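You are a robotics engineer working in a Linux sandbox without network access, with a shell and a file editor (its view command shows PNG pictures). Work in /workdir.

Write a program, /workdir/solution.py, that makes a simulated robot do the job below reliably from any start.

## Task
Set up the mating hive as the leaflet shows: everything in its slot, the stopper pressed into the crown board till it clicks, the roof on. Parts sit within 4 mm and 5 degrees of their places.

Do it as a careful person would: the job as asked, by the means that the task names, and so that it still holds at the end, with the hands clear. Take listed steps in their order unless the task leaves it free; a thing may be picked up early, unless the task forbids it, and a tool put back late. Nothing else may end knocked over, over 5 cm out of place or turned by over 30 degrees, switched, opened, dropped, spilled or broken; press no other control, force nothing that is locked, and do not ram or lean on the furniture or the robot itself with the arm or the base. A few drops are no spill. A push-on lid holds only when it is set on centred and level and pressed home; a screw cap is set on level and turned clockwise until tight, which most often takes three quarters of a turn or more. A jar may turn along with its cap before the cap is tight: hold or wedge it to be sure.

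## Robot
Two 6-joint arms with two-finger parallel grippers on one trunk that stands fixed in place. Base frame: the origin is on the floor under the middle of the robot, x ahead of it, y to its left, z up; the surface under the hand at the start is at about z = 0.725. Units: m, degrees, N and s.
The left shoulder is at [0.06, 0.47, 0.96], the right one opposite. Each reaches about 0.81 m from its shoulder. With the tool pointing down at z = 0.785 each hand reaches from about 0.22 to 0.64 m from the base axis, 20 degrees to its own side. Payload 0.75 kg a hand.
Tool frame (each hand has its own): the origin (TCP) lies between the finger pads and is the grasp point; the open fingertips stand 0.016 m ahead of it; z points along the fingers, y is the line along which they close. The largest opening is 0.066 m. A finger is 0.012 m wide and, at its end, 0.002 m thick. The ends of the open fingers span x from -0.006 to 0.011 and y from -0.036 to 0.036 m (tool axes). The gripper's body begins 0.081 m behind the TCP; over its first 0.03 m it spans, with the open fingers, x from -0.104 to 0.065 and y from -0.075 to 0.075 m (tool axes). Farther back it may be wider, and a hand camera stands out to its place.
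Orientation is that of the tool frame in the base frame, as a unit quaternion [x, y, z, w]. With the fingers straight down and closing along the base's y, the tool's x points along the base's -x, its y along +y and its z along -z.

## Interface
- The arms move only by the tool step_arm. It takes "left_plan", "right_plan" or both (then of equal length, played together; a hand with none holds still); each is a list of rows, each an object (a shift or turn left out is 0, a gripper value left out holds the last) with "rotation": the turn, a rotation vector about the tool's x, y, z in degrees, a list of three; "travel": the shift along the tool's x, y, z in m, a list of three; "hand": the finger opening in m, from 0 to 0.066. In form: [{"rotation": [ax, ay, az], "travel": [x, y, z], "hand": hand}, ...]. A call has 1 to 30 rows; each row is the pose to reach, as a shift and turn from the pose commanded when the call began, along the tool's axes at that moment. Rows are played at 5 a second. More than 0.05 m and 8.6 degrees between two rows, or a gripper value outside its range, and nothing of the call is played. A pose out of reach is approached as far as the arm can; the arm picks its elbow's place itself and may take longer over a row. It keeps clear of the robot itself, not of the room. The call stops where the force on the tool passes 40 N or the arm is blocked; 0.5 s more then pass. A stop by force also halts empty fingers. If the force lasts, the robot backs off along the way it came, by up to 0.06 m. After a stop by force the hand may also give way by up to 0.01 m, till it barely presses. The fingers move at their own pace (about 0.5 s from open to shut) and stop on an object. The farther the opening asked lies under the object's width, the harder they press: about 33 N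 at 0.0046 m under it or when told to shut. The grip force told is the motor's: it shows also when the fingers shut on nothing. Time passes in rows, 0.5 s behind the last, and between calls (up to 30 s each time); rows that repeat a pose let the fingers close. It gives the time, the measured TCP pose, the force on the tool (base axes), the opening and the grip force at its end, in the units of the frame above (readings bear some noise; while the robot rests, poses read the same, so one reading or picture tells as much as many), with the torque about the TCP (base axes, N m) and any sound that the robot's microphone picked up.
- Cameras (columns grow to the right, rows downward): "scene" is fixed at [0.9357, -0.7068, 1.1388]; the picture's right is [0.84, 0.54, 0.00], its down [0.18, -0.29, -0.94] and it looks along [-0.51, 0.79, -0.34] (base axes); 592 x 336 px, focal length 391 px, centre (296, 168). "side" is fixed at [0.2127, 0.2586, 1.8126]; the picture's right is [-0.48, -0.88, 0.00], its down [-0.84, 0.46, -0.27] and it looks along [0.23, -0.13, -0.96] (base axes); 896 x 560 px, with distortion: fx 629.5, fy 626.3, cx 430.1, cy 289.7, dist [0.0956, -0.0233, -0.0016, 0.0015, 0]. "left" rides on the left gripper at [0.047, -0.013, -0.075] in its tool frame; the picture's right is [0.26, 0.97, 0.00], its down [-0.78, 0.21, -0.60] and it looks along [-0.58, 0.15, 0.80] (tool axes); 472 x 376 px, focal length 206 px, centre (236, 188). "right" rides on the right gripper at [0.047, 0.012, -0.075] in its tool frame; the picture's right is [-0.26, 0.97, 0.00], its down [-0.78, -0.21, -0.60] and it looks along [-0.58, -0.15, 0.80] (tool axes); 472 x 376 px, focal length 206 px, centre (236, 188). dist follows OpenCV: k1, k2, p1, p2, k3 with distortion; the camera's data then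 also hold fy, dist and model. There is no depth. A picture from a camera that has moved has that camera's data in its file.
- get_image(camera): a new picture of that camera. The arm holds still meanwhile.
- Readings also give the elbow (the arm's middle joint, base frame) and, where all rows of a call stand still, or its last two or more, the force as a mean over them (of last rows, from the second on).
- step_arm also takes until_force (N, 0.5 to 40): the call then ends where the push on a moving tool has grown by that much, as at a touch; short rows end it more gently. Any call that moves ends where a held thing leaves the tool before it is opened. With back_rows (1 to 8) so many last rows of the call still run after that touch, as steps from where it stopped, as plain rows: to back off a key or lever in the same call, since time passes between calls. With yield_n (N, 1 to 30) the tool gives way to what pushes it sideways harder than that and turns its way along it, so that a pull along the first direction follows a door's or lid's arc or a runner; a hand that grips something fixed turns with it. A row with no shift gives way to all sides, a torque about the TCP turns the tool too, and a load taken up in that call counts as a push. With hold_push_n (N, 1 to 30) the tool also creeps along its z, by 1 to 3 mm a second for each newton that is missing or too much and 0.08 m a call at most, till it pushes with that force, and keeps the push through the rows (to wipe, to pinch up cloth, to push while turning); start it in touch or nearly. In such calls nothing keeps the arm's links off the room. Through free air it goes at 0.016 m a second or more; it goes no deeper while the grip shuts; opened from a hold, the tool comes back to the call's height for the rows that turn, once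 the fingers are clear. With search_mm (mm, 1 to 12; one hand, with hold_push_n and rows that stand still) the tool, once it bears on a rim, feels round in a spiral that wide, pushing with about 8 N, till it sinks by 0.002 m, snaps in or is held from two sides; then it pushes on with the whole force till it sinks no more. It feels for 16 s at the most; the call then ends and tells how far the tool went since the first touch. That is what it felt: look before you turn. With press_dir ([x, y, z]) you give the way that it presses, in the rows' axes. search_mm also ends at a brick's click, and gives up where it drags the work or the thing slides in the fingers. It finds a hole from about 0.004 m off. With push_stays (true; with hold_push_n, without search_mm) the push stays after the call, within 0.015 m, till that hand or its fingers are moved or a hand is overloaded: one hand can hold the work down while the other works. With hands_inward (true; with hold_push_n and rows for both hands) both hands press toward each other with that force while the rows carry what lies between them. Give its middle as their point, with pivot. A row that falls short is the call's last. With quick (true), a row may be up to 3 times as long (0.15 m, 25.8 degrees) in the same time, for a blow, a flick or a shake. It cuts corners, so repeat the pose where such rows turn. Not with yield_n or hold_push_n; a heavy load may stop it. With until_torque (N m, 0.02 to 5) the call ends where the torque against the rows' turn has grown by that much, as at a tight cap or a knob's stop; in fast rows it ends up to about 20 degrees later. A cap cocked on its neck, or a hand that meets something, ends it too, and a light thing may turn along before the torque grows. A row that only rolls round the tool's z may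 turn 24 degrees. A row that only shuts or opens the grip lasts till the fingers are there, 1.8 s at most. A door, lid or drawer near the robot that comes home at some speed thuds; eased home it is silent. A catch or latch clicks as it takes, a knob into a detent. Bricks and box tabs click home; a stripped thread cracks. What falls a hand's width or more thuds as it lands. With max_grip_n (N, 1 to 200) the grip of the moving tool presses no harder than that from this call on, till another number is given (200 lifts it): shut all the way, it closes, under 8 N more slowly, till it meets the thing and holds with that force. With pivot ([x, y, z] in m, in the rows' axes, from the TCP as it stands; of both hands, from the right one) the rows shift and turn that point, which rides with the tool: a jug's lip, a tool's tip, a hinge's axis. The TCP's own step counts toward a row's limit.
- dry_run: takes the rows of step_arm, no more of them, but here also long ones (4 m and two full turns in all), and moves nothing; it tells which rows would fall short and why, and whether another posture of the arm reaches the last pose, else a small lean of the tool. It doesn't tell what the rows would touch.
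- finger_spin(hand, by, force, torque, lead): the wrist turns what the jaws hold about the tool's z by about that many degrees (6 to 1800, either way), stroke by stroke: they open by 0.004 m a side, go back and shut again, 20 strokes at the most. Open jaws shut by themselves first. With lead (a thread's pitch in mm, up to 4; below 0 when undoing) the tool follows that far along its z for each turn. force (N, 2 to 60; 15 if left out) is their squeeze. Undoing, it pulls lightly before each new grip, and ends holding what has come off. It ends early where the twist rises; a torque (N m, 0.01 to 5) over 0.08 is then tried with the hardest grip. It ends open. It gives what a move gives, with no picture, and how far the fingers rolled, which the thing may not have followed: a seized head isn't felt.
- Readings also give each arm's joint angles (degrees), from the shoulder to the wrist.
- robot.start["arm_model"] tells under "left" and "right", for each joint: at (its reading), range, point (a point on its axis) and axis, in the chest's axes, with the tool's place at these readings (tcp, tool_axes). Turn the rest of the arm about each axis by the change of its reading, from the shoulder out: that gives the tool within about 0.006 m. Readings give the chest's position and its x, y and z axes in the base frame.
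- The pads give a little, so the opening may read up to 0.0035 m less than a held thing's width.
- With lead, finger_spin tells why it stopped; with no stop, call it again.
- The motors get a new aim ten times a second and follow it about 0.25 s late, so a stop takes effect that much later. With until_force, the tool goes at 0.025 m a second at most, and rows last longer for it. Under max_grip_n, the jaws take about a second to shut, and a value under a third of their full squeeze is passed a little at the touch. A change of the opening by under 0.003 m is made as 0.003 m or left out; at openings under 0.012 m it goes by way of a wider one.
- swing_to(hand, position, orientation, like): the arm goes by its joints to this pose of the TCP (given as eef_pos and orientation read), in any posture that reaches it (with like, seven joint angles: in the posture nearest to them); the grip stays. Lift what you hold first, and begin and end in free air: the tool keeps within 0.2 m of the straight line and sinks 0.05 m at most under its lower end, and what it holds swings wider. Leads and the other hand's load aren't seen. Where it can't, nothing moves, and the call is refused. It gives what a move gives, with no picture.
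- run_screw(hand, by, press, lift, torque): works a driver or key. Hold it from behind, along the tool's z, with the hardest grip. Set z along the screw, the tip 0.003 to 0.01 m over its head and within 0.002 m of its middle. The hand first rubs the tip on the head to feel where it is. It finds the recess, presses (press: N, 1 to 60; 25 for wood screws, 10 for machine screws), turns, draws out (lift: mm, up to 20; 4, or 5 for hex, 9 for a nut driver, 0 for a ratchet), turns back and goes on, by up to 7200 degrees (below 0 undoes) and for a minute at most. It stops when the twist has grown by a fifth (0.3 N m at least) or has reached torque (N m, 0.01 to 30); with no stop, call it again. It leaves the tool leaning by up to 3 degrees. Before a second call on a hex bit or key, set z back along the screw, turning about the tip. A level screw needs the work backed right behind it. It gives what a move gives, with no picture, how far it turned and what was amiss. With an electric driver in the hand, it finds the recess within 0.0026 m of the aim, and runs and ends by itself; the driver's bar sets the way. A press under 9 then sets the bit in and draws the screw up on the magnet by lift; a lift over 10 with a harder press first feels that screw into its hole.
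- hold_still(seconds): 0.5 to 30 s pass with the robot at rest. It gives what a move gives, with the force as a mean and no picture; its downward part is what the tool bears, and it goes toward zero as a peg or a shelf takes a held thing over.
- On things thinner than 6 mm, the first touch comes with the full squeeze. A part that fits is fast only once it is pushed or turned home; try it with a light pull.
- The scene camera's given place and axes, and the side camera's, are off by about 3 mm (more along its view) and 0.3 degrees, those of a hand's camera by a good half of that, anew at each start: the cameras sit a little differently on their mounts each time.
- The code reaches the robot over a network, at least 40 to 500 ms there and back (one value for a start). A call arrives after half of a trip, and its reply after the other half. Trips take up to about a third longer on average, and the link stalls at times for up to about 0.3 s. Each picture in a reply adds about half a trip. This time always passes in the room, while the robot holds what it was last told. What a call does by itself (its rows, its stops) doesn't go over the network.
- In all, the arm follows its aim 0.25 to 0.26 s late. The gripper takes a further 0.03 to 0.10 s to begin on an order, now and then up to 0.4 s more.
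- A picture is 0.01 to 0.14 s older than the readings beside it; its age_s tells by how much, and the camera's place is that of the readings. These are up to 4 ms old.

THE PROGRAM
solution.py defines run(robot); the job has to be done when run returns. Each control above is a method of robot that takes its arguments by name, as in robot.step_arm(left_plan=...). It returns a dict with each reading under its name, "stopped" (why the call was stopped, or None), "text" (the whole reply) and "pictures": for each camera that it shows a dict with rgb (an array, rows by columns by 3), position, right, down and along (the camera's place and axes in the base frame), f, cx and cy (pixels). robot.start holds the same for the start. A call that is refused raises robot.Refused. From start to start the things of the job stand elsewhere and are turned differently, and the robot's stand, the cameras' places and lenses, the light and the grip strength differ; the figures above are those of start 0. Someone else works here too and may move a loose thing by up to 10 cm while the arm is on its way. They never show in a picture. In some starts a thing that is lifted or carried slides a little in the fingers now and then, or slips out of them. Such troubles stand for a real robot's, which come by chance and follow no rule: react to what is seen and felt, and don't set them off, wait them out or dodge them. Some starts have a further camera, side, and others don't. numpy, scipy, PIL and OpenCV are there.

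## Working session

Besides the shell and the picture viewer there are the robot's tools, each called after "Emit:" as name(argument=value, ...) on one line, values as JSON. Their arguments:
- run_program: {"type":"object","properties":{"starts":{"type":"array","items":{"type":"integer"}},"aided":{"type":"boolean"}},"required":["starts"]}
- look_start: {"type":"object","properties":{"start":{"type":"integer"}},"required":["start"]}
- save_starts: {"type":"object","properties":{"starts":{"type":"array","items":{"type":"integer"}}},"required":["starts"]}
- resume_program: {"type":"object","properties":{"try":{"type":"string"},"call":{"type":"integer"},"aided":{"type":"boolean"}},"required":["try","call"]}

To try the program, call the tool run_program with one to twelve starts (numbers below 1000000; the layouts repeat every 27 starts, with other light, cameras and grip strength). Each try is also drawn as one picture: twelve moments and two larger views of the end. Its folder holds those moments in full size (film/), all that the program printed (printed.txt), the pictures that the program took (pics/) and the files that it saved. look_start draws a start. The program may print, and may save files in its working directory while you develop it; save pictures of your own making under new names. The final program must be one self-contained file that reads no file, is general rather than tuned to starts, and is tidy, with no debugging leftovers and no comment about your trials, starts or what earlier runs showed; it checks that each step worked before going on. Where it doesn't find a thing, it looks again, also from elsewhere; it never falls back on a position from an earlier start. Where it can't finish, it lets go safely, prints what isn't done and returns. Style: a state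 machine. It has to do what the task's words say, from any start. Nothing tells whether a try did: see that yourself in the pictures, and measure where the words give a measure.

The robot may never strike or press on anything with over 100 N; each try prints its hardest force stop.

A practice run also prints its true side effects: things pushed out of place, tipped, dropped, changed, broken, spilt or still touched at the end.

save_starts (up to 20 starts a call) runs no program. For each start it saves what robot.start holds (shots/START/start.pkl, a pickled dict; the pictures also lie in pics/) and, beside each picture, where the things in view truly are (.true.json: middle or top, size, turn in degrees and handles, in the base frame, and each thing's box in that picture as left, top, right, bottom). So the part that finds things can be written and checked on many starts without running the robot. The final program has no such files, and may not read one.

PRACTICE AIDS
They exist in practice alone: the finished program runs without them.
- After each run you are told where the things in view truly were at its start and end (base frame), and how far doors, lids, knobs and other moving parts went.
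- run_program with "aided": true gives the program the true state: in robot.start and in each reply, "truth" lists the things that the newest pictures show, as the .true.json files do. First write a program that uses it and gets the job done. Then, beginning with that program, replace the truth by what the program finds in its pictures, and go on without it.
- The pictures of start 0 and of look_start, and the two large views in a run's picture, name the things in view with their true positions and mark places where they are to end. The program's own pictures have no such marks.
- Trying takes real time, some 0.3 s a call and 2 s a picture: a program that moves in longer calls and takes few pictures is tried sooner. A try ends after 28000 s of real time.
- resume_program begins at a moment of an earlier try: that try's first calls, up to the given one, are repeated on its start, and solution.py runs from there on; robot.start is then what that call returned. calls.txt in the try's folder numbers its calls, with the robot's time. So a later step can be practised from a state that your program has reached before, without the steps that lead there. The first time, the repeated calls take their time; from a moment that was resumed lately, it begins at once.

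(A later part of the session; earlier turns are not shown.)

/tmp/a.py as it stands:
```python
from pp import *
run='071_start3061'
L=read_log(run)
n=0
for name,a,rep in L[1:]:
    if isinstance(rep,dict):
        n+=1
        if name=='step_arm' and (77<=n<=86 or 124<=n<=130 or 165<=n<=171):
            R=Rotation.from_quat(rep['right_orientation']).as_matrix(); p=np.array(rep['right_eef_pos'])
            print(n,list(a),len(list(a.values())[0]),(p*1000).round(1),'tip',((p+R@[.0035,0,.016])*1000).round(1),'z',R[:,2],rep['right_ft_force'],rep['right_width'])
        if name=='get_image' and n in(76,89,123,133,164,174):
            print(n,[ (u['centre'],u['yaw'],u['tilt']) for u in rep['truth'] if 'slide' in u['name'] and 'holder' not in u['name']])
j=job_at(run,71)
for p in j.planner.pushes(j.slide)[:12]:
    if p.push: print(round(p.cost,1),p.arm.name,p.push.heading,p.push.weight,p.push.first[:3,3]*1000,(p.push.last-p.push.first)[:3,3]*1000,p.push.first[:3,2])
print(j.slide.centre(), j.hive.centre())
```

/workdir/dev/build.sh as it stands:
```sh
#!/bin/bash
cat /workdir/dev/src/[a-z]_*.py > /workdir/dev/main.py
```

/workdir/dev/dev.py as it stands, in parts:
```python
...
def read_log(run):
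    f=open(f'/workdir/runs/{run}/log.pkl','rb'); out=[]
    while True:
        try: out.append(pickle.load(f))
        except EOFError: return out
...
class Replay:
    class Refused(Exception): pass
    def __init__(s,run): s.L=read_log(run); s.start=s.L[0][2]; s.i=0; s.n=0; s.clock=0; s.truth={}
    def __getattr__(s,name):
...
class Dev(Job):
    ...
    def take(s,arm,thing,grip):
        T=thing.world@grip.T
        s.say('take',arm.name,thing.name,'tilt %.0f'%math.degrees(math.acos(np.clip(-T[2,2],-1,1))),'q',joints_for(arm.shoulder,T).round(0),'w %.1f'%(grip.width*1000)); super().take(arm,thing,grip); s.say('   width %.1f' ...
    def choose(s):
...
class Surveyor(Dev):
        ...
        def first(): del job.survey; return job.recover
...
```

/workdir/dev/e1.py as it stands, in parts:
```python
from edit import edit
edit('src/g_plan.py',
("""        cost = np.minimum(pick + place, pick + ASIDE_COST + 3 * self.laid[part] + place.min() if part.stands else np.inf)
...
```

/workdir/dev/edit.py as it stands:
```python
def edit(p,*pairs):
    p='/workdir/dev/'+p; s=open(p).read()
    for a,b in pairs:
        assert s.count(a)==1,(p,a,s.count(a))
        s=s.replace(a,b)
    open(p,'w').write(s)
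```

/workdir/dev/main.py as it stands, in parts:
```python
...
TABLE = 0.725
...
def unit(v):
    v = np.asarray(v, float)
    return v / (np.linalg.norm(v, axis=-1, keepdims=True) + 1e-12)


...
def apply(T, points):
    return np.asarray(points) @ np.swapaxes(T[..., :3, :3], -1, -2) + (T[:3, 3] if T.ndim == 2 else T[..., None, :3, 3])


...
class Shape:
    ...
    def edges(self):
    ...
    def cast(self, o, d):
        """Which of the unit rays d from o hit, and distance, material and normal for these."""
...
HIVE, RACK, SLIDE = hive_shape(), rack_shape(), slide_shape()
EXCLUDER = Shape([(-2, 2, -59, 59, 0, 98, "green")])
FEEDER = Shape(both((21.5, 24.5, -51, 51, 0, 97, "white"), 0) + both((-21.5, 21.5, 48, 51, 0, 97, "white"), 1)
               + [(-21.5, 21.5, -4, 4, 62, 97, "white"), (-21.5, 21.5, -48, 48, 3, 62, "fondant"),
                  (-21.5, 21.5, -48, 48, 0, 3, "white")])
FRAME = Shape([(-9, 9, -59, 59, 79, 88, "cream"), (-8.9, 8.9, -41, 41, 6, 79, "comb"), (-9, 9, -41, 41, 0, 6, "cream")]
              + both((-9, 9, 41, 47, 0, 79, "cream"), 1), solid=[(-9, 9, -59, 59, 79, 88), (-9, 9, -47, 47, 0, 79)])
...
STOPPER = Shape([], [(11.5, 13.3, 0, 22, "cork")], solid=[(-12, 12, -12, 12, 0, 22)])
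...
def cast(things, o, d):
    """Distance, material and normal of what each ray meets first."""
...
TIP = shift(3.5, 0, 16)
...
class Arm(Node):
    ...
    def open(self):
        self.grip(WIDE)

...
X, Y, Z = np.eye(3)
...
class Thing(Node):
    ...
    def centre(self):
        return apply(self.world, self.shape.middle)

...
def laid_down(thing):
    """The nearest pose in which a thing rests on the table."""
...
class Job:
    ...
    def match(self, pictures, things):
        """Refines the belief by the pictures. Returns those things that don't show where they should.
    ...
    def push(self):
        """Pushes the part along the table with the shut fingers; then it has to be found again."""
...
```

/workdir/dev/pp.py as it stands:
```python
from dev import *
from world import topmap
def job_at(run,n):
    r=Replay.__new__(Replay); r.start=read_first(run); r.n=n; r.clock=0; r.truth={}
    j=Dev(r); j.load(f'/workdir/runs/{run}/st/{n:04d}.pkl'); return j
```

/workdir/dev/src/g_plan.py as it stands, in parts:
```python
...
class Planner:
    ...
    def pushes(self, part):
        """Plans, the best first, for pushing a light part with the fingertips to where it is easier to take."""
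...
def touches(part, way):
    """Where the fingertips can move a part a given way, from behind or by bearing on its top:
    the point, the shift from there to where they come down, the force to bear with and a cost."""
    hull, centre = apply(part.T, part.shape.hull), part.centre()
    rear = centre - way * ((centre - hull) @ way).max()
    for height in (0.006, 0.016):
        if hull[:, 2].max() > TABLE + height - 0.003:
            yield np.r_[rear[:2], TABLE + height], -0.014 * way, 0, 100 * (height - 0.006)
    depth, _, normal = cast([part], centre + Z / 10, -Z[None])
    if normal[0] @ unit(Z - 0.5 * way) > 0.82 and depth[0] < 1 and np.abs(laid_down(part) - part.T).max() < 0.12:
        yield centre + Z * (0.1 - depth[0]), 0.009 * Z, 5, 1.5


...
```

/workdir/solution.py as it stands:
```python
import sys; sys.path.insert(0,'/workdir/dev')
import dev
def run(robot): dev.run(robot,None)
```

```bash
cd /workdir/dev; echo $PYTHONPATH; cp /tmp/a.py t_a.py; python t_a.py; sed -n 55,135p src/f_parts.py; grep -n "def slide_shape" -A14 src/b_things.py
```

```text
76 [([0.582, -0.049, 0.736], 110.0, 90)]
77 ['right_plan'] 4 [579.9 -29.4 783.4] tip [591.9 -29.8 772.2] z [ 0.7   0.18 -0.69] [-4.9, -6.0, 2.4] 0.0
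78 ['right_plan'] 7 [594.3 -25.1 768.2] tip [606.3 -25.6 757. ] z [ 0.7   0.18 -0.69] [-4.9, -5.3, 1.9] 0.0
79 ['right_plan'] 6 [608.  -22.4 754.2] tip [620.  -22.9 743.1] z [ 0.7   0.18 -0.69] [-6.2, -7.3, 3.4] 0.0
80 ['right_plan'] 4 [609.  -21.1 755.6] tip [621.  -21.7 744.5] z [ 0.71  0.18 -0.69] [-5.3, -7.0, 2.1] 0.0
81 ['right_plan'] 4 [609.  -20.5 758.2] tip [621.  -21.  747.1] z [ 0.7   0.18 -0.69] [6.6, 8.1, -5.0] 0.0
82 ['right_plan'] 7 [596.9 -26.9 759.9] tip [608.9 -27.4 748.8] z [ 0.7   0.18 -0.69] [6.6, 8.2, -4.4] 0.0
83 ['right_plan'] 10 [572.2 -42.3 760.4] tip [584.3 -42.8 749.3] z [ 0.71  0.18 -0.68] [5.0, 5.3, -3.4] 0.0
84 ['right_plan'] 8 [544.9 -50.3 804.3] tip [557.  -50.7 793.2] z [ 0.71  0.19 -0.68] [5.4, 5.2, -3.5] 0.0
85 ['right_plan'] 7 [544.7 -50.7 826.3] tip [556.8 -51.  815.3] z [ 0.71  0.19 -0.68] [3.4, 4.9, -3.4] 0.0
86 ['right_plan'] 5 [543.6 -50.5 843.8] tip [555.6 -50.8 832.7] z [ 0.7   0.19 -0.69] [0.8, 1.4, -3.8] 0.0
89 [([0.582, -0.049, 0.736], 110.0, 90)]
123 [([0.582, -0.049, 0.736], 110.0, 90)]
124 ['right_plan'] 7 [596.9 -37.5 770. ] tip [609.  -37.9 759. ] z [ 0.71  0.19 -0.68] [-5.5, -4.5, 1.7] 0.0
125 ['right_plan'] 7 [609.3 -32.  754.9] tip [621.4 -32.4 743.9] z [ 0.71  0.19 -0.68] [-5.7, -5.0, 2.5] 0.0
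126 ['right_plan'] 7 [597.3 -36.3 755.6] tip [609.4 -36.6 744.6] z [ 0.71  0.19 -0.68] [6.1, 7.0, -3.4] 0.0
127 ['right_plan'] 10 [569.1 -43.1 756.9] tip [581.3 -43.4 745.9] z [ 0.71  0.19 -0.68] [5.4, 6.4, -2.7] 0.0
128 ['right_plan'] 8 [543.  -51.  799.3] tip [555.2 -51.3 788.4] z [ 0.72  0.19 -0.67] [4.2, 4.6, -3.5] 0.0
129 ['right_plan'] 7 [542.  -52.9 814.5] tip [554.1 -53.4 803.5] z [ 0.71  0.18 -0.68] [1.7, 1.0, -3.0] 0.0
130 ['right_plan'] 6 [543.7 -51.4 843.5] tip [555.9 -51.8 832.6] z [ 0.72  0.19 -0.67] [0.7, 0.1, -2.9] 0.0
133 [([0.579, -0.05, 0.736], 110.0, 90)]
164 [([0.579, -0.05, 0.736], 110.0, 90)]
165 ['right_plan'] 7 [591.6 -25.  768.8] tip [603.6 -25.6 757.7] z [ 0.71  0.18 -0.68] [-4.1, -5.4, 2.8] 0.0
166 ['right_plan'] 6 [605.9 -21.3 755. ] tip [617.9 -21.9 743.9] z [ 0.71  0.18 -0.69] [-5.4, -6.1, 2.9] 0.0
167 ['right_plan'] 7 [594.8 -29.9 755.1] tip [606.9 -30.4 744.1] z [ 0.71  0.18 -0.68] [6.6, 7.6, -4.2] 0.0
168 ['right_plan'] 10 [568.9 -43.1 755.9] tip [581.  -43.5 744.9] z [ 0.71  0.19 -0.68] [5.0, 5.4, -4.1] 0.0
169 ['right_plan'] 8 [541.8 -52.3 797.7] tip [554.  -52.7 786.8] z [ 0.71  0.19 -0.68] [4.9, 3.2, -3.7] 0.0
170 ['right_plan'] 7 [541.  -53.4 815.7] tip [553.2 -53.8 804.8] z [ 0.71  0.19 -0.68] [3.9, 4.6, -2.9] 0.0
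171 ['right_plan'] 7 [541.  -54.  847.8] tip [553.2 -54.4 836.9] z [ 0.71  0.19 -0.68] [0.2, 1.2, -3.4] 0.0
174 [([0.575, -0.051, 0.736], 109.0, 90)]
17.5 right 210 0 [604.99 -39.29 752.11] [-25.98 -15.     0.  ] [ 0.69  0.19 -0.69]
17.7 right 240 0 [593.98 -23.9  749.71] [-15.   -25.98   0.  ] [ 0.75  0.2  -0.63]
17.9 right 225 0 [600.76 -30.86 749.71] [-21.21 -21.21   0.  ] [ 0.75  0.2  -0.63]
18.1 right 195 0 [605.69 -47.76 752.11] [-28.98  -7.76   0.  ] [ 0.69  0.19 -0.69]
[ 0.59 -0.06  0.74] [0.31 0.05 0.78]
        about = adjoint(pose(self.shape.middle, self.T[:3, :3].T))
        if self.parent is not None:
            return about @ spread(1, 1, 0.6, 0.5, 0.5, 0.6) * size
        return about @ (spread(2, 2, 0, 0, 0, 1.5) if self.lies_flat() else spread(1.5, 1.5, 1, 1.2, 1.2, 1.5)) * size

    def least_share(self):
        """The share of its edges that has to show. Cork hardly stands out against the crown board."""
        if self.placed or self.parent and self.shape is STOPPER:
            return 0
        return SEEN / 2 if isinstance(self.parent, Arm) else SEEN

    def at_pads(self, doubt):
        return adjoint(inv(self.T) @ PAD) @ doubt

    def lies_flat(self):
        level = any(self.T[2, :3] @ rest[2, :3] > 0.9999 for rest in self.rests)
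        return level and self.shape is not SLIDE and abs(apply(self.T, self.shape.hull)[:, 2].min() - TABLE) < 0.3 * MM


class Part(Thing):
    """A thing that goes into the hive. goals: its right poses there. stops: where it is lined up
    on its way in, as shifts from the goal along the hive's axes. stands: it may be laid on the table.
    proud: how many mm too high it may look at its last stop, well short of where it could catch."""

    def __init__(self, name, shape, place, alike, stops, stands=True, proud=4.5, **more):
        super().__init__(name, shape, **more)
        self.stands, self.proud = stands, proud
        self.goals = [shift(*place) @ T for T in alike]
        self.stops = [shift(*stop) for stop in stops]
        showing = apply(self.goals[0], shape.hull)[:, 2] > 0.095
        self.marks = shape.hull[showing] if showing.any() else shape.hull

    def swivels(self):
        """The ways it may have turned between the pads that hold it."""
        pads = inv(self.T) @ PAD
        return [pads @ ry(angle) @ inv(pads) for angle in (0, *range(-66, 67, 12))]

    def nearest_goal(self, T):
        return min(self.goals, key=lambda goal: angle_between(goal, T))

    def off(self, T, goal):
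        """How far the corners that show in the hive are from their places."""
        if self.shape is STOPPER:
            return apply(T, self.shape.middle[None]) - apply(goal, self.shape.middle[None])
        return apply(T, self.marks) - apply(goal, self.marks)


def above(*heights):
    return [(0, 0, h) for h in heights]


def turns_about(shape, *turns):
    return [pose(shape.middle) @ T @ pose(-shape.middle) for T in turns]


def make_slide():
    middle = shift(0, 1.7, 28)
    turns = [middle @ ry(a) @ rz(b) @ inv(middle) for a in QUARTERS for b in (0, 180)]
    grips = pinches((0, -11, 48), X, 16, 11, range(-30, 31, 10), toward=unit((0, 1, -1)))
    for height, skew, roll in product((18, 28, 38, 48), (0, -11, 11, -22, 22), (0, -12, 12)):
        R = (ry(skew) @ rz(roll))[:3, :3]
        cost = ((height - 33) / 15) ** 2 + (skew / 12) ** 2 + (roll / 9) ** 2
        width = (50 + 0.2 * abs(skew)) / R[0, 0]
        grips += pinches((0, 2.5, height), R @ X, width, 66 - width, range(-84, 85, 12), cost, False, toward=R @ -Y)
    for (y, z, length, lean), x in product(((1.7, 28, 56, 0), (-2.1, 30.6, 60, 26)), (0, -5, 5, -14, 14)):
        R = rx(lean)[:3, :3]
        grips += pinches((x, y, z), R @ Z, length, 66 - length, range(-56, 57, 8), 3 + lean / 10 + abs(x) / 10, False, toward=R @ -Y)
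    return Part("entrance slide", SLIDE, (PORCH, -70.4, 12), [EYE],
                [(0, -25, 60), (0, -4, 37), *above(35, 28.5, 0)],
                turns=turns, rests=(rx(64), rx(-90)), grips=grips, mass=0.015, tumbles=True)


def rim_pinches(thickness, slack, side):
    """Grips on the faces of a plate: at its top to seat it, and all round to pass it on."""
    grips = [g for y in (-20, 0, 20) for g in pinches((0, y, 85), X, thickness, slack, cost=abs(y) / 30)]
    for sign, (y, z, rise) in product((-1, 1), ((side, 82, -1), (side, 60, -1), (side, 40, 0), (side - 10, 12, 1), (10, 12, 9))):
        grips += pinches((0, sign * y, z), X, thickness, slack, FAN, 1 + (z < 50), False, toward=unit((0, -sign, rise)))
    return grips


def make_excluder():
160:def slide_shape():
161-    body = [(-25, 25, 0, 3.4, 0, 56, "red"), (-8, 8, -18, 0, 39, 56, "red")]
162-    return Shape(body + [(k * 4.5 - 1, k * 4.5 + 1, -0.05, 3.45, 3.5, 16, "dark") for k in range(-3, 4)], solid=body)
163-
164-
165-HIVE, RACK, SLIDE = hive_shape(), rack_shape(), slide_shape()
166-EXCLUDER = Shape([(-2, 2, -59, 59, 0, 98, "green")])
167-FEEDER = Shape(both((21.5, 24.5, -51, 51, 0, 97, "white"), 0) + both((-21.5, 21.5, 48, 51, 0, 97, "white"), 1)
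168-               + [(-21.5, 21.5, -4, 4, 62, 97, "white"), (-21.5, 21.5, -48, 48, 3, 62, "fondant"),
169-                  (-21.5, 21.5, -48, 48, 0, 3, "white")])
170-FRAME = Shape([(-9, 9, -59, 59, 79, 88, "cream"), (-8.9, 8.9, -41, 41, 6, 79, "comb"), (-9, 9, -41, 41, 0, 6, "cream")]
171-              + both((-9, 9, 41, 47, 0, 79, "cream"), 1), solid=[(-9, 9, -59, 59, 79, 88), (-9, 9, -47, 47, 0, 79)])
172-CROWN = Shape([(-112, 112, -59, 59, 0, 6, "ply")] + both((40, 95, -8.6, 8.6, 6, 23, "beech"), 0), [(12, 12, 6, 6.05, "hole")])
173-STOPPER = Shape([], [(11.5, 13.3, 0, 22, "cork")], solid=[(-12, 12, -12, 12, 0, 22)])
174-ROOF = Shape([(-126.3, 126.3, -73.3, 73.3, 0, 45.6, "teal"), (-44.5, 44.5, -9.7, 9.7, 45.6, 65.2, "beech")])
```

```bash
cd /workdir/dev; python - <<'P'
from edit import edit
edit('src/g_plan.py',('''    hull, centre = apply(part.T, part.shape.hull), part.centre()
    rear = centre - way * ((centre - hull) @ way).max()
    for height in (0.006, 0.016):
        if hull[:, 2].max() > TABLE + height - 0.003:
            yield''','''    edges, centre = apply(part.T, part.shape.points), part.centre()
    for height in (0.006, 0.016):
        high = edges[edges[:, 2] > TABLE + height - 0.003]
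        if len(high):
            middle = (high.min(0) + high.max(0)) / 2
            rear = middle - way * ((middle - high) @ way).max()
            yield'''))
P
./build.sh; sed -i 's/^L=read_log(run)/L=[]/' t_a.py; cat >> t_a.py <<'P'
for run,n in (('068_start3056',32),('067_start3042',28),('062_start3002',30),('062_start3001',28)):
    try: j=job_at(run,n)
    except Exception as e: print(run,e); continue
    print(run,j.slide.centre())
    for p in j.planner.pushes(j.slide)[:3]:
        if p.push: print(round(p.cost,1),p.arm.name,p.push.heading,p.push.weight,p.push.first[:3,3]*1000,(p.push.last-p.push.first)[:3,3]*1000,p.push.first[:3,2])
for sh in (STOPPER,FRAME,FEEDER,SLIDE,EXCLUDER): print(len(sh.points),sh.points.min(0),sh.points.max(0),sh.hull.min(0),sh.hull.max(0))
P
python t_a.py; cat stub.sh
```

```text
[ 0.59 -0.06  0.74] [0.31 0.05 0.78]
068_start3056 [ 0.62 -0.03  0.73]
067_start3042 [ 0.3  -0.12  0.74]
8.9 right 45 0 [ 278.7  -147.14  747.  ] [21.21 21.21  0.  ] [ 0.  0. -1.]
9.1 right 30 0 [ 278.03 -137.69  747.  ] [25.98 15.    0.  ] [ 0.  0. -1.]
9.3 right 15 0 [ 272.33 -131.81  747.  ] [28.98  7.76  0.  ] [ 0.  0. -1.]
062_start3002 [ 0.62 -0.03  0.73]
062_start3001 [ 0.24 -0.27  0.75]
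10.6 right 225 0 [ 269.18 -239.77  757.  ] [-21.21 -21.21   0.  ] [ 0.  0. -1.]
10.8 right 240 0 [ 260.48 -235.46  757.  ] [-15.   -25.98   0.  ] [ 0.  0. -1.]
10.9 right 75 0 [ 234.2  -300.89  756.45] [ 7.76 28.98  0.  ] [-0.25  0.07 -0.97]
648 [-0.01 -0.01  0.  ] [0.01 0.01 0.02] [-0.01 -0.01  0.  ] [0.01 0.01 0.02]
888 [-0.01 -0.06  0.  ] [0.01 0.06 0.09] [-0.01 -0.06  0.  ] [0.01 0.06 0.09]
784 [-0.02 -0.05  0.  ] [0.02 0.05 0.1 ] [-0.02 -0.05  0.  ] [0.02 0.05 0.1 ]
408 [-0.03 -0.02  0.  ] [0.03 0.   0.06] [-0.03 -0.02  0.  ] [0.03 0.   0.06]
352 [-0.   -0.06  0.  ] [0.   0.06 0.1 ] [-0.   -0.06  0.  ] [0.   0.06 0.1 ]
#!/bin/bash
# stub.sh [run call]
if [ -n "$1" ]; then R="('$(basename /workdir/runs/$1*)',$2)"; else R=None; fi
echo "import sys; sys.path.insert(0,'/workdir/dev')
import dev
def run(robot): dev.run(robot,$R)" > /workdir/solution.py
```

```bash
cd /workdir/dev; cat > t_b.py <<'P'
from pp import *
import main
def old(part, way):
    hull, centre = apply(part.T, part.shape.hull), part.centre()
    rear = centre - way * ((centre - hull) @ way).max()
    for height in (0.006, 0.016):
        if hull[:, 2].max() > TABLE + height - 0.003:
            yield np.r_[rear[:2], TABLE + height], -0.014 * way, 0, 100 * (height - 0.006)
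    depth, _, normal = cast([part], centre + Z / 10, -Z[None])
    if normal[0] @ unit(Z - 0.5 * way) > 0.82 and depth[0] < 1 and np.abs(laid_down(part) - part.T).max() < 0.12:
        yield centre + Z * (0.1 - depth[0]), 0.009 * Z, 5, 1.5
new=main.touches
import glob
cases=[]
for f in sorted(glob.glob('/workdir/runs/0[5-7]*/log.txt')):
    run=f.split('/')[-2]; L=open(f).read().split('\n'); sts=sorted(int(x[-8:-4]) for x in glob.glob(f'/workdir/runs/{run}/st/*.pkl'))
    for i,l in enumerate(L):
        if l.startswith('Pushing'):
            n=next((int(m[1]) for x in L[i:] if (m:=re.match(r'\s*(\d+)\s+\d+s',x))),None)
            c=[s for s in sts if n and s<n]
            if c: cases.append((run,c[-1],min([s for s in sts if s>n],default=None),l.split()[2:4]))
for run,n,nx,w in cases:
    if run[:3] in('050','052','053'): continue
    try: j=job_at(run,n); k=job_at(run,nx)
    except Exception as e: print(run,n,e); continue
    part=[p for p in j.parts if not p.placed][0]; pk=k.parts[j.parts.index(part)]
    print(run,n,part.name,part.centre().round(3)*1000,'tilt %.0f'%np.degrees(np.arccos(part.T[2,2])),'moved',((pk.centre()-part.centre())*1000).round(0))
    for nm,f in(('old',old),('new',new)):
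        main.touches=f; p=j.planner.pushes(part)[0]
        print('   ',nm,*((round(p.cost,1),p.arm.name,p.push.heading,'w',p.push.weight,'h %.0f'%(((p.push.first@TIP)[2,3]-TABLE)*1000),'len %.0f'%(np.linalg.norm((p.push.last-p.push.first)[:3,3])*1000),'tilt %.0f'%np.degrees(np.arccos(-p.push.first[2,2]))) if p.push else ['none']),flush=True)
P
timeout 560 python t_b.py
```

```text
054_start1024 28 entrance slide [ 407. -398.  736.] tilt 90 moved [29.  8. -5.]
    old 8.3 right 0 w 0 h 6 len 30 tilt 0
    new 8.3 right 0 w 0 h 6 len 30 tilt 0
054_start1030 63 entrance slide [ 240. -267.  734.] tilt 82 moved [18. 32.  1.]
    old 6.2 right 75 w 0 h 16 len 60 tilt 15
    new 6.2 right 75 w 0 h 16 len 60 tilt 15
054_start1031 54 entrance slide [621. -27. 731.] tilt 64 moved [-37.  40.  -0.]
    old 4.9 right 135 w 5 h 18 len 60 tilt 40
    new 4.9 right 135 w 5 h 18 len 60 tilt 40
057_start1025 72 entrance slide [ 313. -416.  731.] tilt 64 moved [ -9. -16.  -0.]
    old 0.5 right 240 w 0 h 6 len 30 tilt 0
    new 0.5 right 240 w 0 h 6 len 30 tilt 0
057_start1025 113 entrance slide [ 293. -391.  731.] tilt 65 moved [-24. -15.  -0.]
    old 0.4 right 240 w 0 h 6 len 30 tilt 0
    new 0.4 right 240 w 0 h 6 len 30 tilt 0
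057_start1025 128 entrance slide [ 269. -406.  731.] tilt 64 moved [  3. -32.   0.]
    old 0.4 right 285 w 0 h 6 len 30 tilt 15
    new 0.4 right 285 w 0 h 6 len 30 tilt 15
057_start1025 166 entrance slide [ 289. -417.  732.] tilt 64 moved [ 19. -25.  -1.]
    old 1.2 right 300 w 0 h 6 len 30 tilt 15
    new 1.2 right 300 w 0 h 6 len 30 tilt 15
057_start1025 186 entrance slide [ 308. -442.  731.] tilt 64 moved [-18.   1.   0.]
    old 0.9 right 180 w 0 h 6 len 30 tilt 0
    new 0.9 right 180 w 0 h 6 len 30 tilt 0
057_start1025 201 entrance slide [ 290. -441.  731.] tilt 64 moved [-6. 27.  0.]
    old 1.7 right 105 w 0 h 6 len 30 tilt 15
    new 1.7 right 105 w 0 h 6 len 30 tilt 15
057_start1025 216 entrance slide [ 285. -414.  731.] tilt 64 moved [  2. -18.   0.]
    old 1.4 right 255 w 0 h 6 len 30 tilt 15
    new 1.4 right 255 w 0 h 6 len 30 tilt 15
057_start1025 232 entrance slide [ 286. -432.  731.] tilt 64 moved [-21.  26.   0.]
    old 1.7 right 105 w 0 h 6 len 30 tilt 15
    new 1.7 right 105 w 0 h 6 len 30 tilt 15
060_start1001 95 entrance slide [354. 161. 741.] tilt 77 moved [  9.   2. -10.]
    old 3.2 left 345 w 0 h 6 len 30 tilt 15
    new 2.5 left 135 w 0 h 6 len 60 tilt 15
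060_start1001 119 entrance slide [364. 163. 731.] tilt 64 moved [ -8. -25.   0.]
    old 4.9 left 255 w 0 h 6 len 30 tilt 15
    new 4.9 left 255 w 0 h 6 len 30 tilt 15
060_start1001 139 entrance slide [356. 138. 731.] tilt 64 moved [ -9. -25.   0.]
    old 3.6 left 255 w 5 h 18 len 90 tilt 0
    new 3.6 left 255 w 5 h 18 len 90 tilt 0
060_start1004 56 entrance slide [621. -28. 731.] tilt 64 moved [-40.  43.  -1.]
    old 5.0 right 135 w 5 h 18 len 60 tilt 40
    new 5.0 right 135 w 5 h 18 len 60 tilt 40
061_start1004 81 entrance slide [622. -28. 731.] tilt 64 moved [-14.  22.  -0.]
    old 8.9 right 120 w 5 h 18 len 30 tilt 40
    new 8.9 right 120 w 5 h 18 len 30 tilt 40
062_start3001 48 entrance slide [ 240. -267.  753.] tilt 89 moved [-25. -21. -18.]
    old 10.6 right 225 w 0 h 16 len 30 tilt 0
    new 10.6 right 225 w 0 h 16 len 30 tilt 0
062_start3001 128 entrance slide [435.  76. 735.] tilt 65 moved [42. 55.  6.]
    old 3.2 left 45 w 5 h 21 len 90 tilt 15
    new 3.2 left 45 w 5 h 21 len 90 tilt 15
062_start3001 150 entrance slide [477. 131. 740.] tilt 90 moved [-17.  56.  -9.]
    old 0.7 left 120 w 0 h 6 len 60 tilt 15
    new 0.6 left 90 w 0 h 6 len 30 tilt 15
062_start3002 53 entrance slide [619. -28. 731.] tilt 64 moved [-6.  7. -0.]
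    old 8.4 right 135 w 5 h 18 len 30 tilt 40
    new 8.4 right 135 w 5 h 18 len 30 tilt 40
062_start3007 80 entrance slide [590. -58. 730.] tilt 64 moved [-22.  20.   8.]
    old 6.6 right 165 w 5 h 17 len 90 tilt 30
    new 6.6 right 165 w 5 h 17 len 90 tilt 30
062_start3007 102 entrance slide [569. -37. 738.] tilt 90 moved [-35. -28.  -0.]
    old 6.0 left 210 w 0 h 16 len 90 tilt 46
    new 6.0 left 210 w 0 h 16 len 90 tilt 46
062_start3007 122 entrance slide [534. -66. 738.] tilt 91 moved [35. 11. -0.]
    old 5.3 right 30 w 0 h 16 len 30 tilt 15
    new 4.0 right 180 w 0 h 16 len 60 tilt 30
062_start3007 190 entrance slide [ 281. -314.  738.] tilt 90 moved [ 2. 17.  0.]
    old 0.8 right 105 w 0 h 6 len 30 tilt 0
    new 0.8 right 105 w 0 h 6 len 30 tilt 0
062_start3007 228 entrance slide [ 292. -267.  739.] tilt 90 moved [-9. 25. -8.]
    old 0.9 right 120 w 0 h 6 len 30 tilt 0
    new 0.9 right 120 w 0 h 6 len 30 tilt 0
062_start3008 74 entrance slide [562.   2. 731.] tilt 64 moved [  7. -21.   0.]
    old 4.4 left 285 w 0 h 6 len 30 tilt 30
    new 4.5 left 285 w 0 h 6 len 30 tilt 30
062_start3008 97 entrance slide [570. -19. 731.] tilt 64 moved [  2. -19.   0.]
    old 3.4 left 270 w 0 h 6 len 30 tilt 46
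    new 3.4 left 270 w 0 h 6 len 30 tilt 46
064_start3029 94 entrance slide [622. -27. 730.] tilt 64 moved [-8. 18.  0.]
    old 8.3 right 120 w 5 h 17 len 30 tilt 40
    new 8.3 right 120 w 5 h 17 len 30 tilt 40
064_start3034 81 entrance slide [540.   8. 731.] tilt 65 moved [-16. -25.  -0.]
    old 5.1 right 255 w 5 h 18 len 30 tilt 30
    new 5.1 right 255 w 5 h 18 len 30 tilt 30
067_start3042 50 entrance slide [ 300. -121.  736.] tilt 90 moved [16. 28. -5.]
    old 8.9 right 45 w 0 h 6 len 30 tilt 0
    new 8.9 right 45 w 0 h 6 len 30 tilt 0
068_start3056 52 entrance slide [620. -28. 731.] tilt 64 moved [-34.  41.   0.]
    old 8.1 right 135 w 5 h 18 len 60 tilt 40
    new 8.1 right 135 w 5 h 18 len 60 tilt 40
071_start3061 71 entrance slide [589. -56. 736.] tilt 90 moved [-1.  0.  0.]
    old 17.5 right 210 w 0 h 16 len 30 tilt 46
    new none
071_start3061 118 entrance slide [588. -55. 736.] tilt 90 moved [-3.  1. -0.]
    old 16.8 right 195 w 0 h 16 len 30 tilt 46
    new none
071_start3061 158 entrance slide [585. -55. 736.] tilt 90 moved [-3. -2. -0.]
    old 17.2 right 210 w 0 h 16 len 30 tilt 46
    new none
071_start3061 177 entrance slide [583. -56. 736.] tilt 90 moved [-1.  1.  0.]
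    old 17.0 right 210 w 0 h 16 len 30 tilt 46
    new none
071_start3061 197 entrance slide [581. -55. 736.] tilt 90 moved [-3. -2.  0.]
    old 18.4 right 210 w 0 h 16 len 30 tilt 46
    new none
071_start3061 217 entrance slide [579. -57. 736.] tilt 90 moved [-1. -1.  0.]
    old 17.2 right 300 w 0 h 16 len 30 tilt 30
    new 17.5 right 165 w 0 h 16 len 30 tilt 30
071_start3061 236 entrance slide [577. -58. 736.] tilt 90 moved [ 2. -6.  0.]
    old 17.3 right 300 w 0 h 16 len 30 tilt 30
    new 17.3 right 165 w 0 h 16 len 30 tilt 30
```

```bash
cd /workdir/dev; python - <<'P'
from edit import edit
edit('src/g_plan.py',('''    edges, centre = apply(part.T, part.shape.points), part.centre()
    for height in (0.006, 0.016):
        high = edges[edges[:, 2] > TABLE + height - 0.003]
        if len(high):
            middle = (high.min(0) + high.max(0)) / 2
            rear = middle - way * ((middle - high) @ way).max()
            yield np.r_[rear[:2], TABLE + height], -0.014 * way, 0, 100 * (height - 0.006)
    depth, _, normal = cast([part], centre + Z / 10, -Z[None])
    if normal[0] @ unit(Z - 0.5 * way) > 0.82 and depth[0] < 1 and np.abs(laid_down(part) - part.T).max() < 0.12:
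        yield centre + Z * (0.1 - depth[0]), 0.009 * Z, 5, 1.5
''','''    edges = apply(part.T, part.shape.points)
    middle = centre = part.centre()
    for height in (0.006, 0.016):
        high = edges[edges[:, 2] > TABLE + height - 0.003]
        if len(high):
            middle = (high.min(0) + high.max(0)) / 2
            rear = middle - way * ((middle - high) @ way).max()
            yield np.r_[rear[:2], TABLE + height], -0.014 * way, 0, 100 * (height - 0.006)
    for point, facing, least, cost in ((centre, unit(Z - 0.5 * way), 0.82, 1.5), (middle, Z, 0.99, 2.5)):
        depth, _, normal = cast([part], point + Z / 10, -Z[None])
        if normal[0] @ facing > least and depth[0] < 1 and np.abs(laid_down(part) - part.T).max() < 0.12:
            yield point + Z * (0.1 - depth[0]), 0.009 * Z, 5, cost
'''))
P
./build.sh; sed -i "s/if run\[:3\] in('050','052','053'): continue/if run[4:] not in('start3061','start3007','start1024','start3042') or run[:3]<'054': continue/" t_b.py; timeout 500 python t_b.py
```

```text
054_start1024 28 entrance slide [ 407. -398.  736.] tilt 90 moved [29.  8. -5.]
    old 8.3 right 0 w 0 h 6 len 30 tilt 0
    new 8.3 right 0 w 0 h 6 len 30 tilt 0
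062_start3007 80 entrance slide [590. -58. 730.] tilt 64 moved [-22.  20.   8.]
    old 6.6 right 165 w 5 h 17 len 90 tilt 30
    new 6.6 right 165 w 5 h 17 len 90 tilt 30
062_start3007 102 entrance slide [569. -37. 738.] tilt 90 moved [-35. -28.  -0.]
    old 6.0 left 210 w 0 h 16 len 90 tilt 46
    new 6.0 left 210 w 0 h 16 len 90 tilt 46
062_start3007 122 entrance slide [534. -66. 738.] tilt 91 moved [35. 11. -0.]
    old 5.3 right 30 w 0 h 16 len 30 tilt 15
    new 4.0 right 180 w 0 h 16 len 60 tilt 30
062_start3007 190 entrance slide [ 281. -314.  738.] tilt 90 moved [ 2. 17.  0.]
    old 0.8 right 105 w 0 h 6 len 30 tilt 0
    new 0.8 right 105 w 0 h 6 len 30 tilt 0
062_start3007 228 entrance slide [ 292. -267.  739.] tilt 90 moved [-9. 25. -8.]
    old 0.9 right 120 w 0 h 6 len 30 tilt 0
    new 0.9 right 120 w 0 h 6 len 30 tilt 0
067_start3042 50 entrance slide [ 300. -121.  736.] tilt 90 moved [16. 28. -5.]
    old 8.9 right 45 w 0 h 6 len 30 tilt 0
    new 8.9 right 45 w 0 h 6 len 30 tilt 0
071_start3061 71 entrance slide [589. -56. 736.] tilt 90 moved [-1.  0.  0.]
    old 17.5 right 210 w 0 h 16 len 30 tilt 46
    new 16.5 right 180 w 5 h 21 len 60 tilt 30
071_start3061 118 entrance slide [588. -55. 736.] tilt 90 moved [-3.  1. -0.]
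    old 16.8 right 195 w 0 h 16 len 30 tilt 46
    new 3.9 right 135 w 5 h 21 len 60 tilt 30
071_start3061 158 entrance slide [585. -55. 736.] tilt 90 moved [-3. -2. -0.]
    old 17.2 right 210 w 0 h 16 len 30 tilt 46
    new 15.7 right 180 w 5 h 21 len 90 tilt 30
071_start3061 177 entrance slide [583. -56. 736.] tilt 90 moved [-1.  1.  0.]
    old 17.0 right 210 w 0 h 16 len 30 tilt 46
    new 15.6 right 180 w 5 h 21 len 90 tilt 30
071_start3061 197 entrance slide [581. -55. 736.] tilt 90 moved [-3. -2.  0.]
    old 18.4 right 210 w 0 h 16 len 30 tilt 46
    new 15.6 right 180 w 5 h 21 len 90 tilt 30
071_start3061 217 entrance slide [579. -57. 736.] tilt 90 moved [-1. -1.  0.]
    old 17.2 right 300 w 0 h 16 len 30 tilt 30
    new 5.3 right 135 w 5 h 21 len 60 tilt 15
071_start3061 236 entrance slide [577. -58. 736.] tilt 90 moved [ 2. -6.  0.]
    old 17.3 right 300 w 0 h 16 len 30 tilt 30
    new 15.5 right 180 w 5 h 21 len 90 tilt 30
```

```bash
cd /workdir/dev; ./stub.sh 071_start3061 71; grep -n -B6 -A4 "force on the tool" /workdir/runs/071_start3061/log.txt | cut -c1-230
```

```text
160- 335  1108s take left fondant feeder tilt 30 q [-64.  59.  44. -13.  49.  27.] w 8.0
161- 339  1123s match l holder 0.67/217 feeder 0.64/186 holder 0.78/39 fr1 0.65/180 fr2 0.62/118 fr3 0.47/19  0.8s holder[ 6. -5.  0.] y-0 t0/0 feeder[ 6. -3.  0.] y-1 t0/0
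162- 342  1128s match l feeder 0.67/207  0.2s feeder[ 6. -3.  0.] y-1 t0/0
163- 344  1132s    lower True [0.9 0.5 0.7] miss 1.1 F [-4.1, 8.1, 0.7]
164- 345  1134s    width 7.7
165- 348  1138s match l feeder 0.55/126  0.2s feeder[ 5. -4. -1.] y-1 t0/0
166:   [349] stopped in row 7 (left hand): the force on the tool passed its limit at 40 N (the readings are from after the stop); the commanded pose is now the measured one
167:Trouble: the left arm was stopped (stopped in row 7 (left hand): the force on the tool passed its limit at 40 N (the readings are from after the stop); the commanded pose is now the measured one)
168- 351  1142s match l feeder 0.59/122  0.2s feeder[ 6. -3. -0.] y-1 t6/6
169:   [353] stopped in row 7 (left hand): the force on the tool passed its limit at 40 N (the readings are from after the stop); the commanded pose is now the measured one
170:Trouble: the left arm was stopped (stopped in row 7 (left hand): the force on the tool passed its limit at 40 N (the readings are from after the stop); the commanded pose is now the measured one)
171- 355  1147s match l feeder 0.56/121  0.2s feeder[ 6. -4. -0.] y-0 t12/12
172- 363  1168s match lr feeder 0.45/229 hive 0.48/344 | off [  3.8   5.  127.4] [ 0.3 -0.   0.1]  0.8s feeder[ 9. -2.  1.] y+0 t0/0 hive[ 9. -1.  0.] y+0 t0/0
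173- 366  1174s    lower True [-0.7 -0.  -0.5] miss 0.8 F [-2.2, 3.4, -2.2]
174- 368  1174s match lr feeder 0.43/220 hive 0.48/338 | off [ -0.1   0.1 108.4] [ 0.  -0.1 -0. ]  0.8s feeder[ 9. -2.  1.] y+0 t0/0 hive[ 9. -1.  0.] y+0 t0/0
```

Emit:
resume_program(try="071_start3061", call=71, aided=true)

```text
start 3061: the program ran to its end; ended at 1737 s after 727 calls; force stops 0; side effects: none; picture: runs/072_start3061/film.png
truly, at the start (base frame, m): mating hive middle [0.378, 0.063, 0.784], turned 86.0 degrees; fondant feeder middle [0.313, -0.149, 0.773], turned -84.0 degrees; comb frame middle [0.499, -0.15, 0.781], turned -84.0 degrees; comb frame middle [0.504, -0.194, 0.781], turned -84.0 degrees; comb frame middle [0.509, -0.237, 0.781], turned -84.0 degrees; comb frame middle [0.513, -0.281, 0.781], turned -84.0 degrees; queen excluder middle [0.518, -0.321, 0.786], turned -84.0 degrees; entrance slide middle [0.582, -0.059, 0.73], turned -115.0 degrees; crown board middle [0.56, 0.361, 0.736], turned -98.0 degrees; hive roof middle [0.354, 0.367, 0.758], turned -73.0 degrees; stopper middle [0.644, -0.315, 0.736], turned 108.0 degrees; slide holder middle [0.36, -0.25, 0.741], turned 0.0 degrees; frame holder middle [0.508, -0.233, 0.738], turned -84.0 degrees
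truly, at the end (base frame, m): mating hive middle [0.339, 0.01, 0.784], turned -52.0 degrees; fondant feeder middle [0.398, -0.045, 0.785], turned 128.0 degrees; comb frame middle [0.339, 0.029, 0.793], turned -51.0 degrees; comb frame middle [0.36, 0.001, 0.793], turned 129.0 degrees; comb frame middle [0.317, 0.055, 0.793], turned 129.0 degrees; comb frame middle [0.295, 0.083, 0.793], turned -52.0 degrees; queen excluder middle [0.377, -0.019, 0.786], turned -52.0 degrees; entrance slide middle [0.262, -0.001, 0.765], turned -52.0 degrees; crown board middle [0.347, 0.016, 0.848], turned -52.0 degrees; hive roof middle [0.349, 0.016, 0.862], turned 129.0 degrees; stopper middle [0.347, 0.016, 0.848], turned 140.0 degrees; slide holder middle [0.36, -0.25, 0.741], turned 0.0 degrees; frame holder middle [0.508, -0.233, 0.738], turned -84.0 degrees
Trouble: not where it was: entrance slide x1; Trouble: the entrance slide has turned in the fingers x1; The hive is set up x1 |  798  1736s END placed ['slide', 'exclud', 'feeder', 'fr1', 'fr2', 'fr3', 'fr4', 'board', 'stoppe', 'roof'] real 1194s
```

```bash
cd /workdir/dev; ./stub.sh; cp main.py main_v073.py; grep -v " match " /workdir/runs/072_start3061/log.txt | head -40 | cut -c1-200; cat > t_c.py <<'P'
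from pp import *
run='071_start3061'
L=read_log(run)
n=0
for name,a,rep in L[1:]:
    if isinstance(rep,dict):
        n+=1
        if name!='get_image' and 344<=n<=358:
            print(n,name,list(a),len(list(a.values())[0]),np.array(rep['left_eef_pos'])*1000,rep['left_joint angles'],rep['left_ft_force'],rep['left_elbow'],rep['right_eef_pos'],rep['right_elbow'])
            if rep['stopped']: print(rep['text'][-500:]); print([ (np.array(r['travel'])*1000).round(0).tolist() for r in a['left_plan'][:9]])
P
python t_c.py
```

```text
  71     0s ALL hive[ 8. -5. -0.] y-0 t0/0 roof[14. -9. -0.] y-1 t0/0 holder[ 4. -7.  0.] y-1 t0/0 board[ 12. -11.   0.] y-1 t0/0 feeder[ 7. -1.  0.] y-1 t0/0 holder[ 4. -3.  0.] y-1 t0/0 slide[ 7. -7
Sliding the hive within reach
  71     0s take left mating hive tilt 0 q [-55.  41.  76.   0.  63.  28.] w 14.0
  79   300s    lower True [ 0.   0.1 -0.3] miss 0.2 F [1.7, -1.4, 1.5]
  80   302s    width 13.9
Pushing the entrance slide to where it is easier to take
 103   360s    lower True [ 0.2  0.5 -0.3] miss 0.6 F [-5.0, -5.7, 1.0]
 113   388s spot entrance slide 2 True 0.74/158 [ 0.55 -0.02  0.74] 6.9s slide[ 6. -7. -0.] y-1 t90/90
Taking the entrance slide
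 113   388s take right entrance slide tilt 55 q [ 53.  60.  72. -89.  31. 115.] w 16.0
 125   444s    lower True [-0.  -0.5 -0.4] miss 0.5 F [1.3, 1.2, 1.4]
 126   445s    width 14.9
Laying it where it is easier to take
Taking the entrance slide
 140   479s take right entrance slide tilt 54 q [ 58.  59.  73. -82.  39. 113.] w 16.0
 149   532s    lower True [-0.4  0.9  1.3] miss 1.2 F [-2.1, -3.5, 2.5]
 150   534s    width 14.9
Laying it where it is easier to take
Taking the entrance slide
 165   567s take left entrance slide tilt 55 q [ -68.   65.   59.   68.   54. -112.] w 16.0
 174   590s    lower True [-0.4 -0.4  1.3] miss 0.8 F [-3.5, 5.9, 3.0]
 175   592s    width 14.9
 189   629s    lower True [0.2 1.  0.8] miss 1.1 F [-1.7, 1.7, 1.4]
 195   639s    lower True [-0.5  0.5  1.4] miss 0.9 F [2.5, -1.7, -2.1]
 202   648s    lower False [ 2.1 -0.3  2.6] miss 3.0 F [-1.2, 1.6, 10.4]
 230   690s    lower True [ 0.1  1.8 -6.2] miss 3.6 F [4.2, 2.1, 9.9]
Trouble: not where it was: entrance slide
Trouble: the entrance slide has turned in the fingers
Laying it where it is easier to take
Sliding the hive within reach
 262   830s take left mating hive tilt 0 q [-47.  27. 101.   0.  51. 125.] w 14.0
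 273   856s    lower True [ 0.1  1.1 -0.7] miss 1.2 F [1.3, -1.6, 1.6]
 274   858s    width 13.9
Taking the entrance slide
 290   885s take left entrance slide tilt 9 q [-27.  60.  52.  -9.  63.  54.] w 50.0
 298   901s    lower True [ 0.5  0.8 -0.7] miss 1.1 F [-5.4, 4.1, 1.7]
 299   902s    width 49.0
Passing it to the other hand
 304   915s take right entrance slide tilt 27 q [ 59.  19.  76.  -6.  58. -16.] w 16.0
 313   930s    lower True [-0.3 -0.1  0.9] miss 0.5 F [-1.3, -2.1, 0.5]
344 step_arm ['left_plan'] 6 [ 316.3 -142.8  817.7] [64.7, 58.1, 0.0, 45.9, 11.2, 50.7, -29.5] [-4.1, 8.1, 0.7] [0.1821, 0.2112, 1.0681] [0.3415, -0.3976, 1.0932] [0.0388, -0.4762, 1.2652]
345 step_arm ['left_plan'] 3 [ 316.  -143.5  817.7] [64.7, 58.4, 0.0, 45.3, 11.2, 51.1, -29.5] [-4.3, 8.1, 0.7] [0.182, 0.2108, 1.0671] [0.3414, -0.3975, 1.0934] [0.0388, -0.4762, 1.2652]
346 step_arm ['left_plan'] 7 [ 316.4 -144.1  837.9] [64.8, 57.5, 0.0, 43.1, 10.6, 54.5, -28.2] [3.4, -7.0, -6.6] [0.1808, 0.212, 1.071] [0.3414, -0.3976, 1.0934] [0.0388, -0.4762, 1.2652]
347 step_arm ['left_plan'] 6 [ 319.5 -142.6  858.5] [64.5, 55.8, 0.0, 42.5, 10.1, 56.3, -27.9] [4.7, -9.0, -5.6] [0.181, 0.2159, 1.0789] [0.3413, -0.3976, 1.0934] [0.0388, -0.4762, 1.2652]
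349 step_arm ['left_plan'] 21 [ 311.1 -123.7  844.3] [64.5, 55.2, 0.0, 44.8, 9.5, 60.2, -26.8] [-1.0, 1.4, -3.2] [0.1811, 0.2169, 1.0819] [0.3415, -0.3976, 1.0935] [0.0388, -0.4762, 1.2652]
_width: 0.0658
right_grasp_force: 0.1
right_joint angles: [16.7, -15.3, 0.0, 100.1, -3.2, 91.4, 7.6]
right_elbow: [0.0388, -0.4762, 1.2652]
left joints allow a turn about the tool's z of: [140.0, -200.0]
chest position: [0.0, -0.0, 0.9599]
chest axes: [[1.0, 0.0, 0.0], [0.0, 1.0, 0.0], [0.0, 0.0, 1.0]]
stops so far: 1, the hardest at 40 N
stopped in row 7 (left hand): the force on the tool passed its limit at 40 N (the readings are from after the stop); the commanded pose is now the measured one
[[5.0, 1.0, 3.0], [0.0, 0.0, -14.0], [-3.0, -0.0, -24.0], [-5.0, -0.0, -34.0], [-8.0, -1.0, -47.0], [-11.0, -2.0, -60.0], [-13.0, -3.0, -75.0], [-15.0, -4.0, -89.0], [-17.0, -5.0, -104.0]]
350 step_arm ['left_plan'] 6 [ 311.1 -122.5  854.6] [64.5, 54.8, 0.0, 43.5, 9.1, 62.3, -26.2] [1.2, -2.2, -6.2] [0.18, 0.218, 1.0842] [0.3415, -0.3977, 1.0934] [0.0388, -0.4762, 1.2652]
352 swing_to ['hand', 'position', 'like', 'orientation'] 4 [ 311.2 -122.2  855.3] [64.5, 54.7, 0.0, 43.5, 9.1, 62.5, -26.2] [2.8, -3.9, -3.8] [0.18, 0.2178, 1.0849] [0.3415, -0.3977, 1.0933] [0.0388, -0.4762, 1.2652]
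353 step_arm ['left_plan'] 21 [ 304.6 -100.7  849. ] [64.3, 53.8, 0.0, 45.4, 8.4, 67.3, -25.4] [-2.4, 5.1, -3.9] [0.1799, 0.2198, 1.0888] [0.3415, -0.3977, 1.0932] [0.0388, -0.4762, 1.2652]
_width: 0.0658
right_grasp_force: 0.0
right_joint angles: [16.6, -15.3, 0.0, 100.1, -3.2, 91.3, 7.6]
right_elbow: [0.0388, -0.4762, 1.2652]
left joints allow a turn about the tool's z of: [150.0, -200.0]
chest position: [0.0, -0.0, 0.9599]
chest axes: [[1.0, 0.0, 0.0], [0.0, 1.0, 0.0], [0.0, 0.0, 1.0]]
stops so far: 2, the hardest at 40 N
stopped in row 7 (left hand): the force on the tool passed its limit at 40 N (the readings are from after the stop); the commanded pose is now the measured one
[[-4.0, 2.0, -11.0], [-6.0, 1.0, -27.0], [-8.0, -0.0, -38.0], [-9.0, -1.0, -48.0], [-10.0, -2.0, -61.0], [-11.0, -4.0, -74.0], [-11.0, -5.0, -89.0], [-12.0, -7.0, -104.0], [-12.0, -9.0, -119.0]]
354 step_arm ['left_plan'] 5 [ 306.5 -102.   856.6] [64.2, 53.9, 0.0, 43.8, 8.4, 68.6, -25.2] [0.1, 0.0, -4.7] [0.1808, 0.22, 1.089] [0.3415, -0.3978, 1.0932] [0.0388, -0.4762, 1.2652]
356 swing_to ['hand', 'position', 'like', 'orientation'] 4 [ 306.1 -101.2  855.3] [64.2, 53.7, 0.0, 44.3, 8.4, 68.4, -25.2] [5.8, -10.7, -4.4] [0.1811, 0.2211, 1.089] [0.3415, -0.3978, 1.0931] [0.0388, -0.4762, 1.2652]
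357 step_arm ['left_plan'] 20 [ 332.4    6.9 1029.4] [60.7, 27.8, 0.0, 57.3, -3.3, 81.6, 3.6] [3.4, -5.9, -3.2] [0.154, 0.3019, 1.198] [0.3415, -0.3978, 1.0931] [0.0388, -0.4762, 1.2652]
358 step_arm ['left_plan'] 20 [437.8 123.4 964. ] [53.7, 24.1, 0.0, 80.6, -32.5, 67.1, 72.6] [0.6, -0.5, -1.3] [0.1648, 0.3281, 1.21] [0.3415, -0.3979, 1.093] [0.0388, -0.4762, 1.2652]
```

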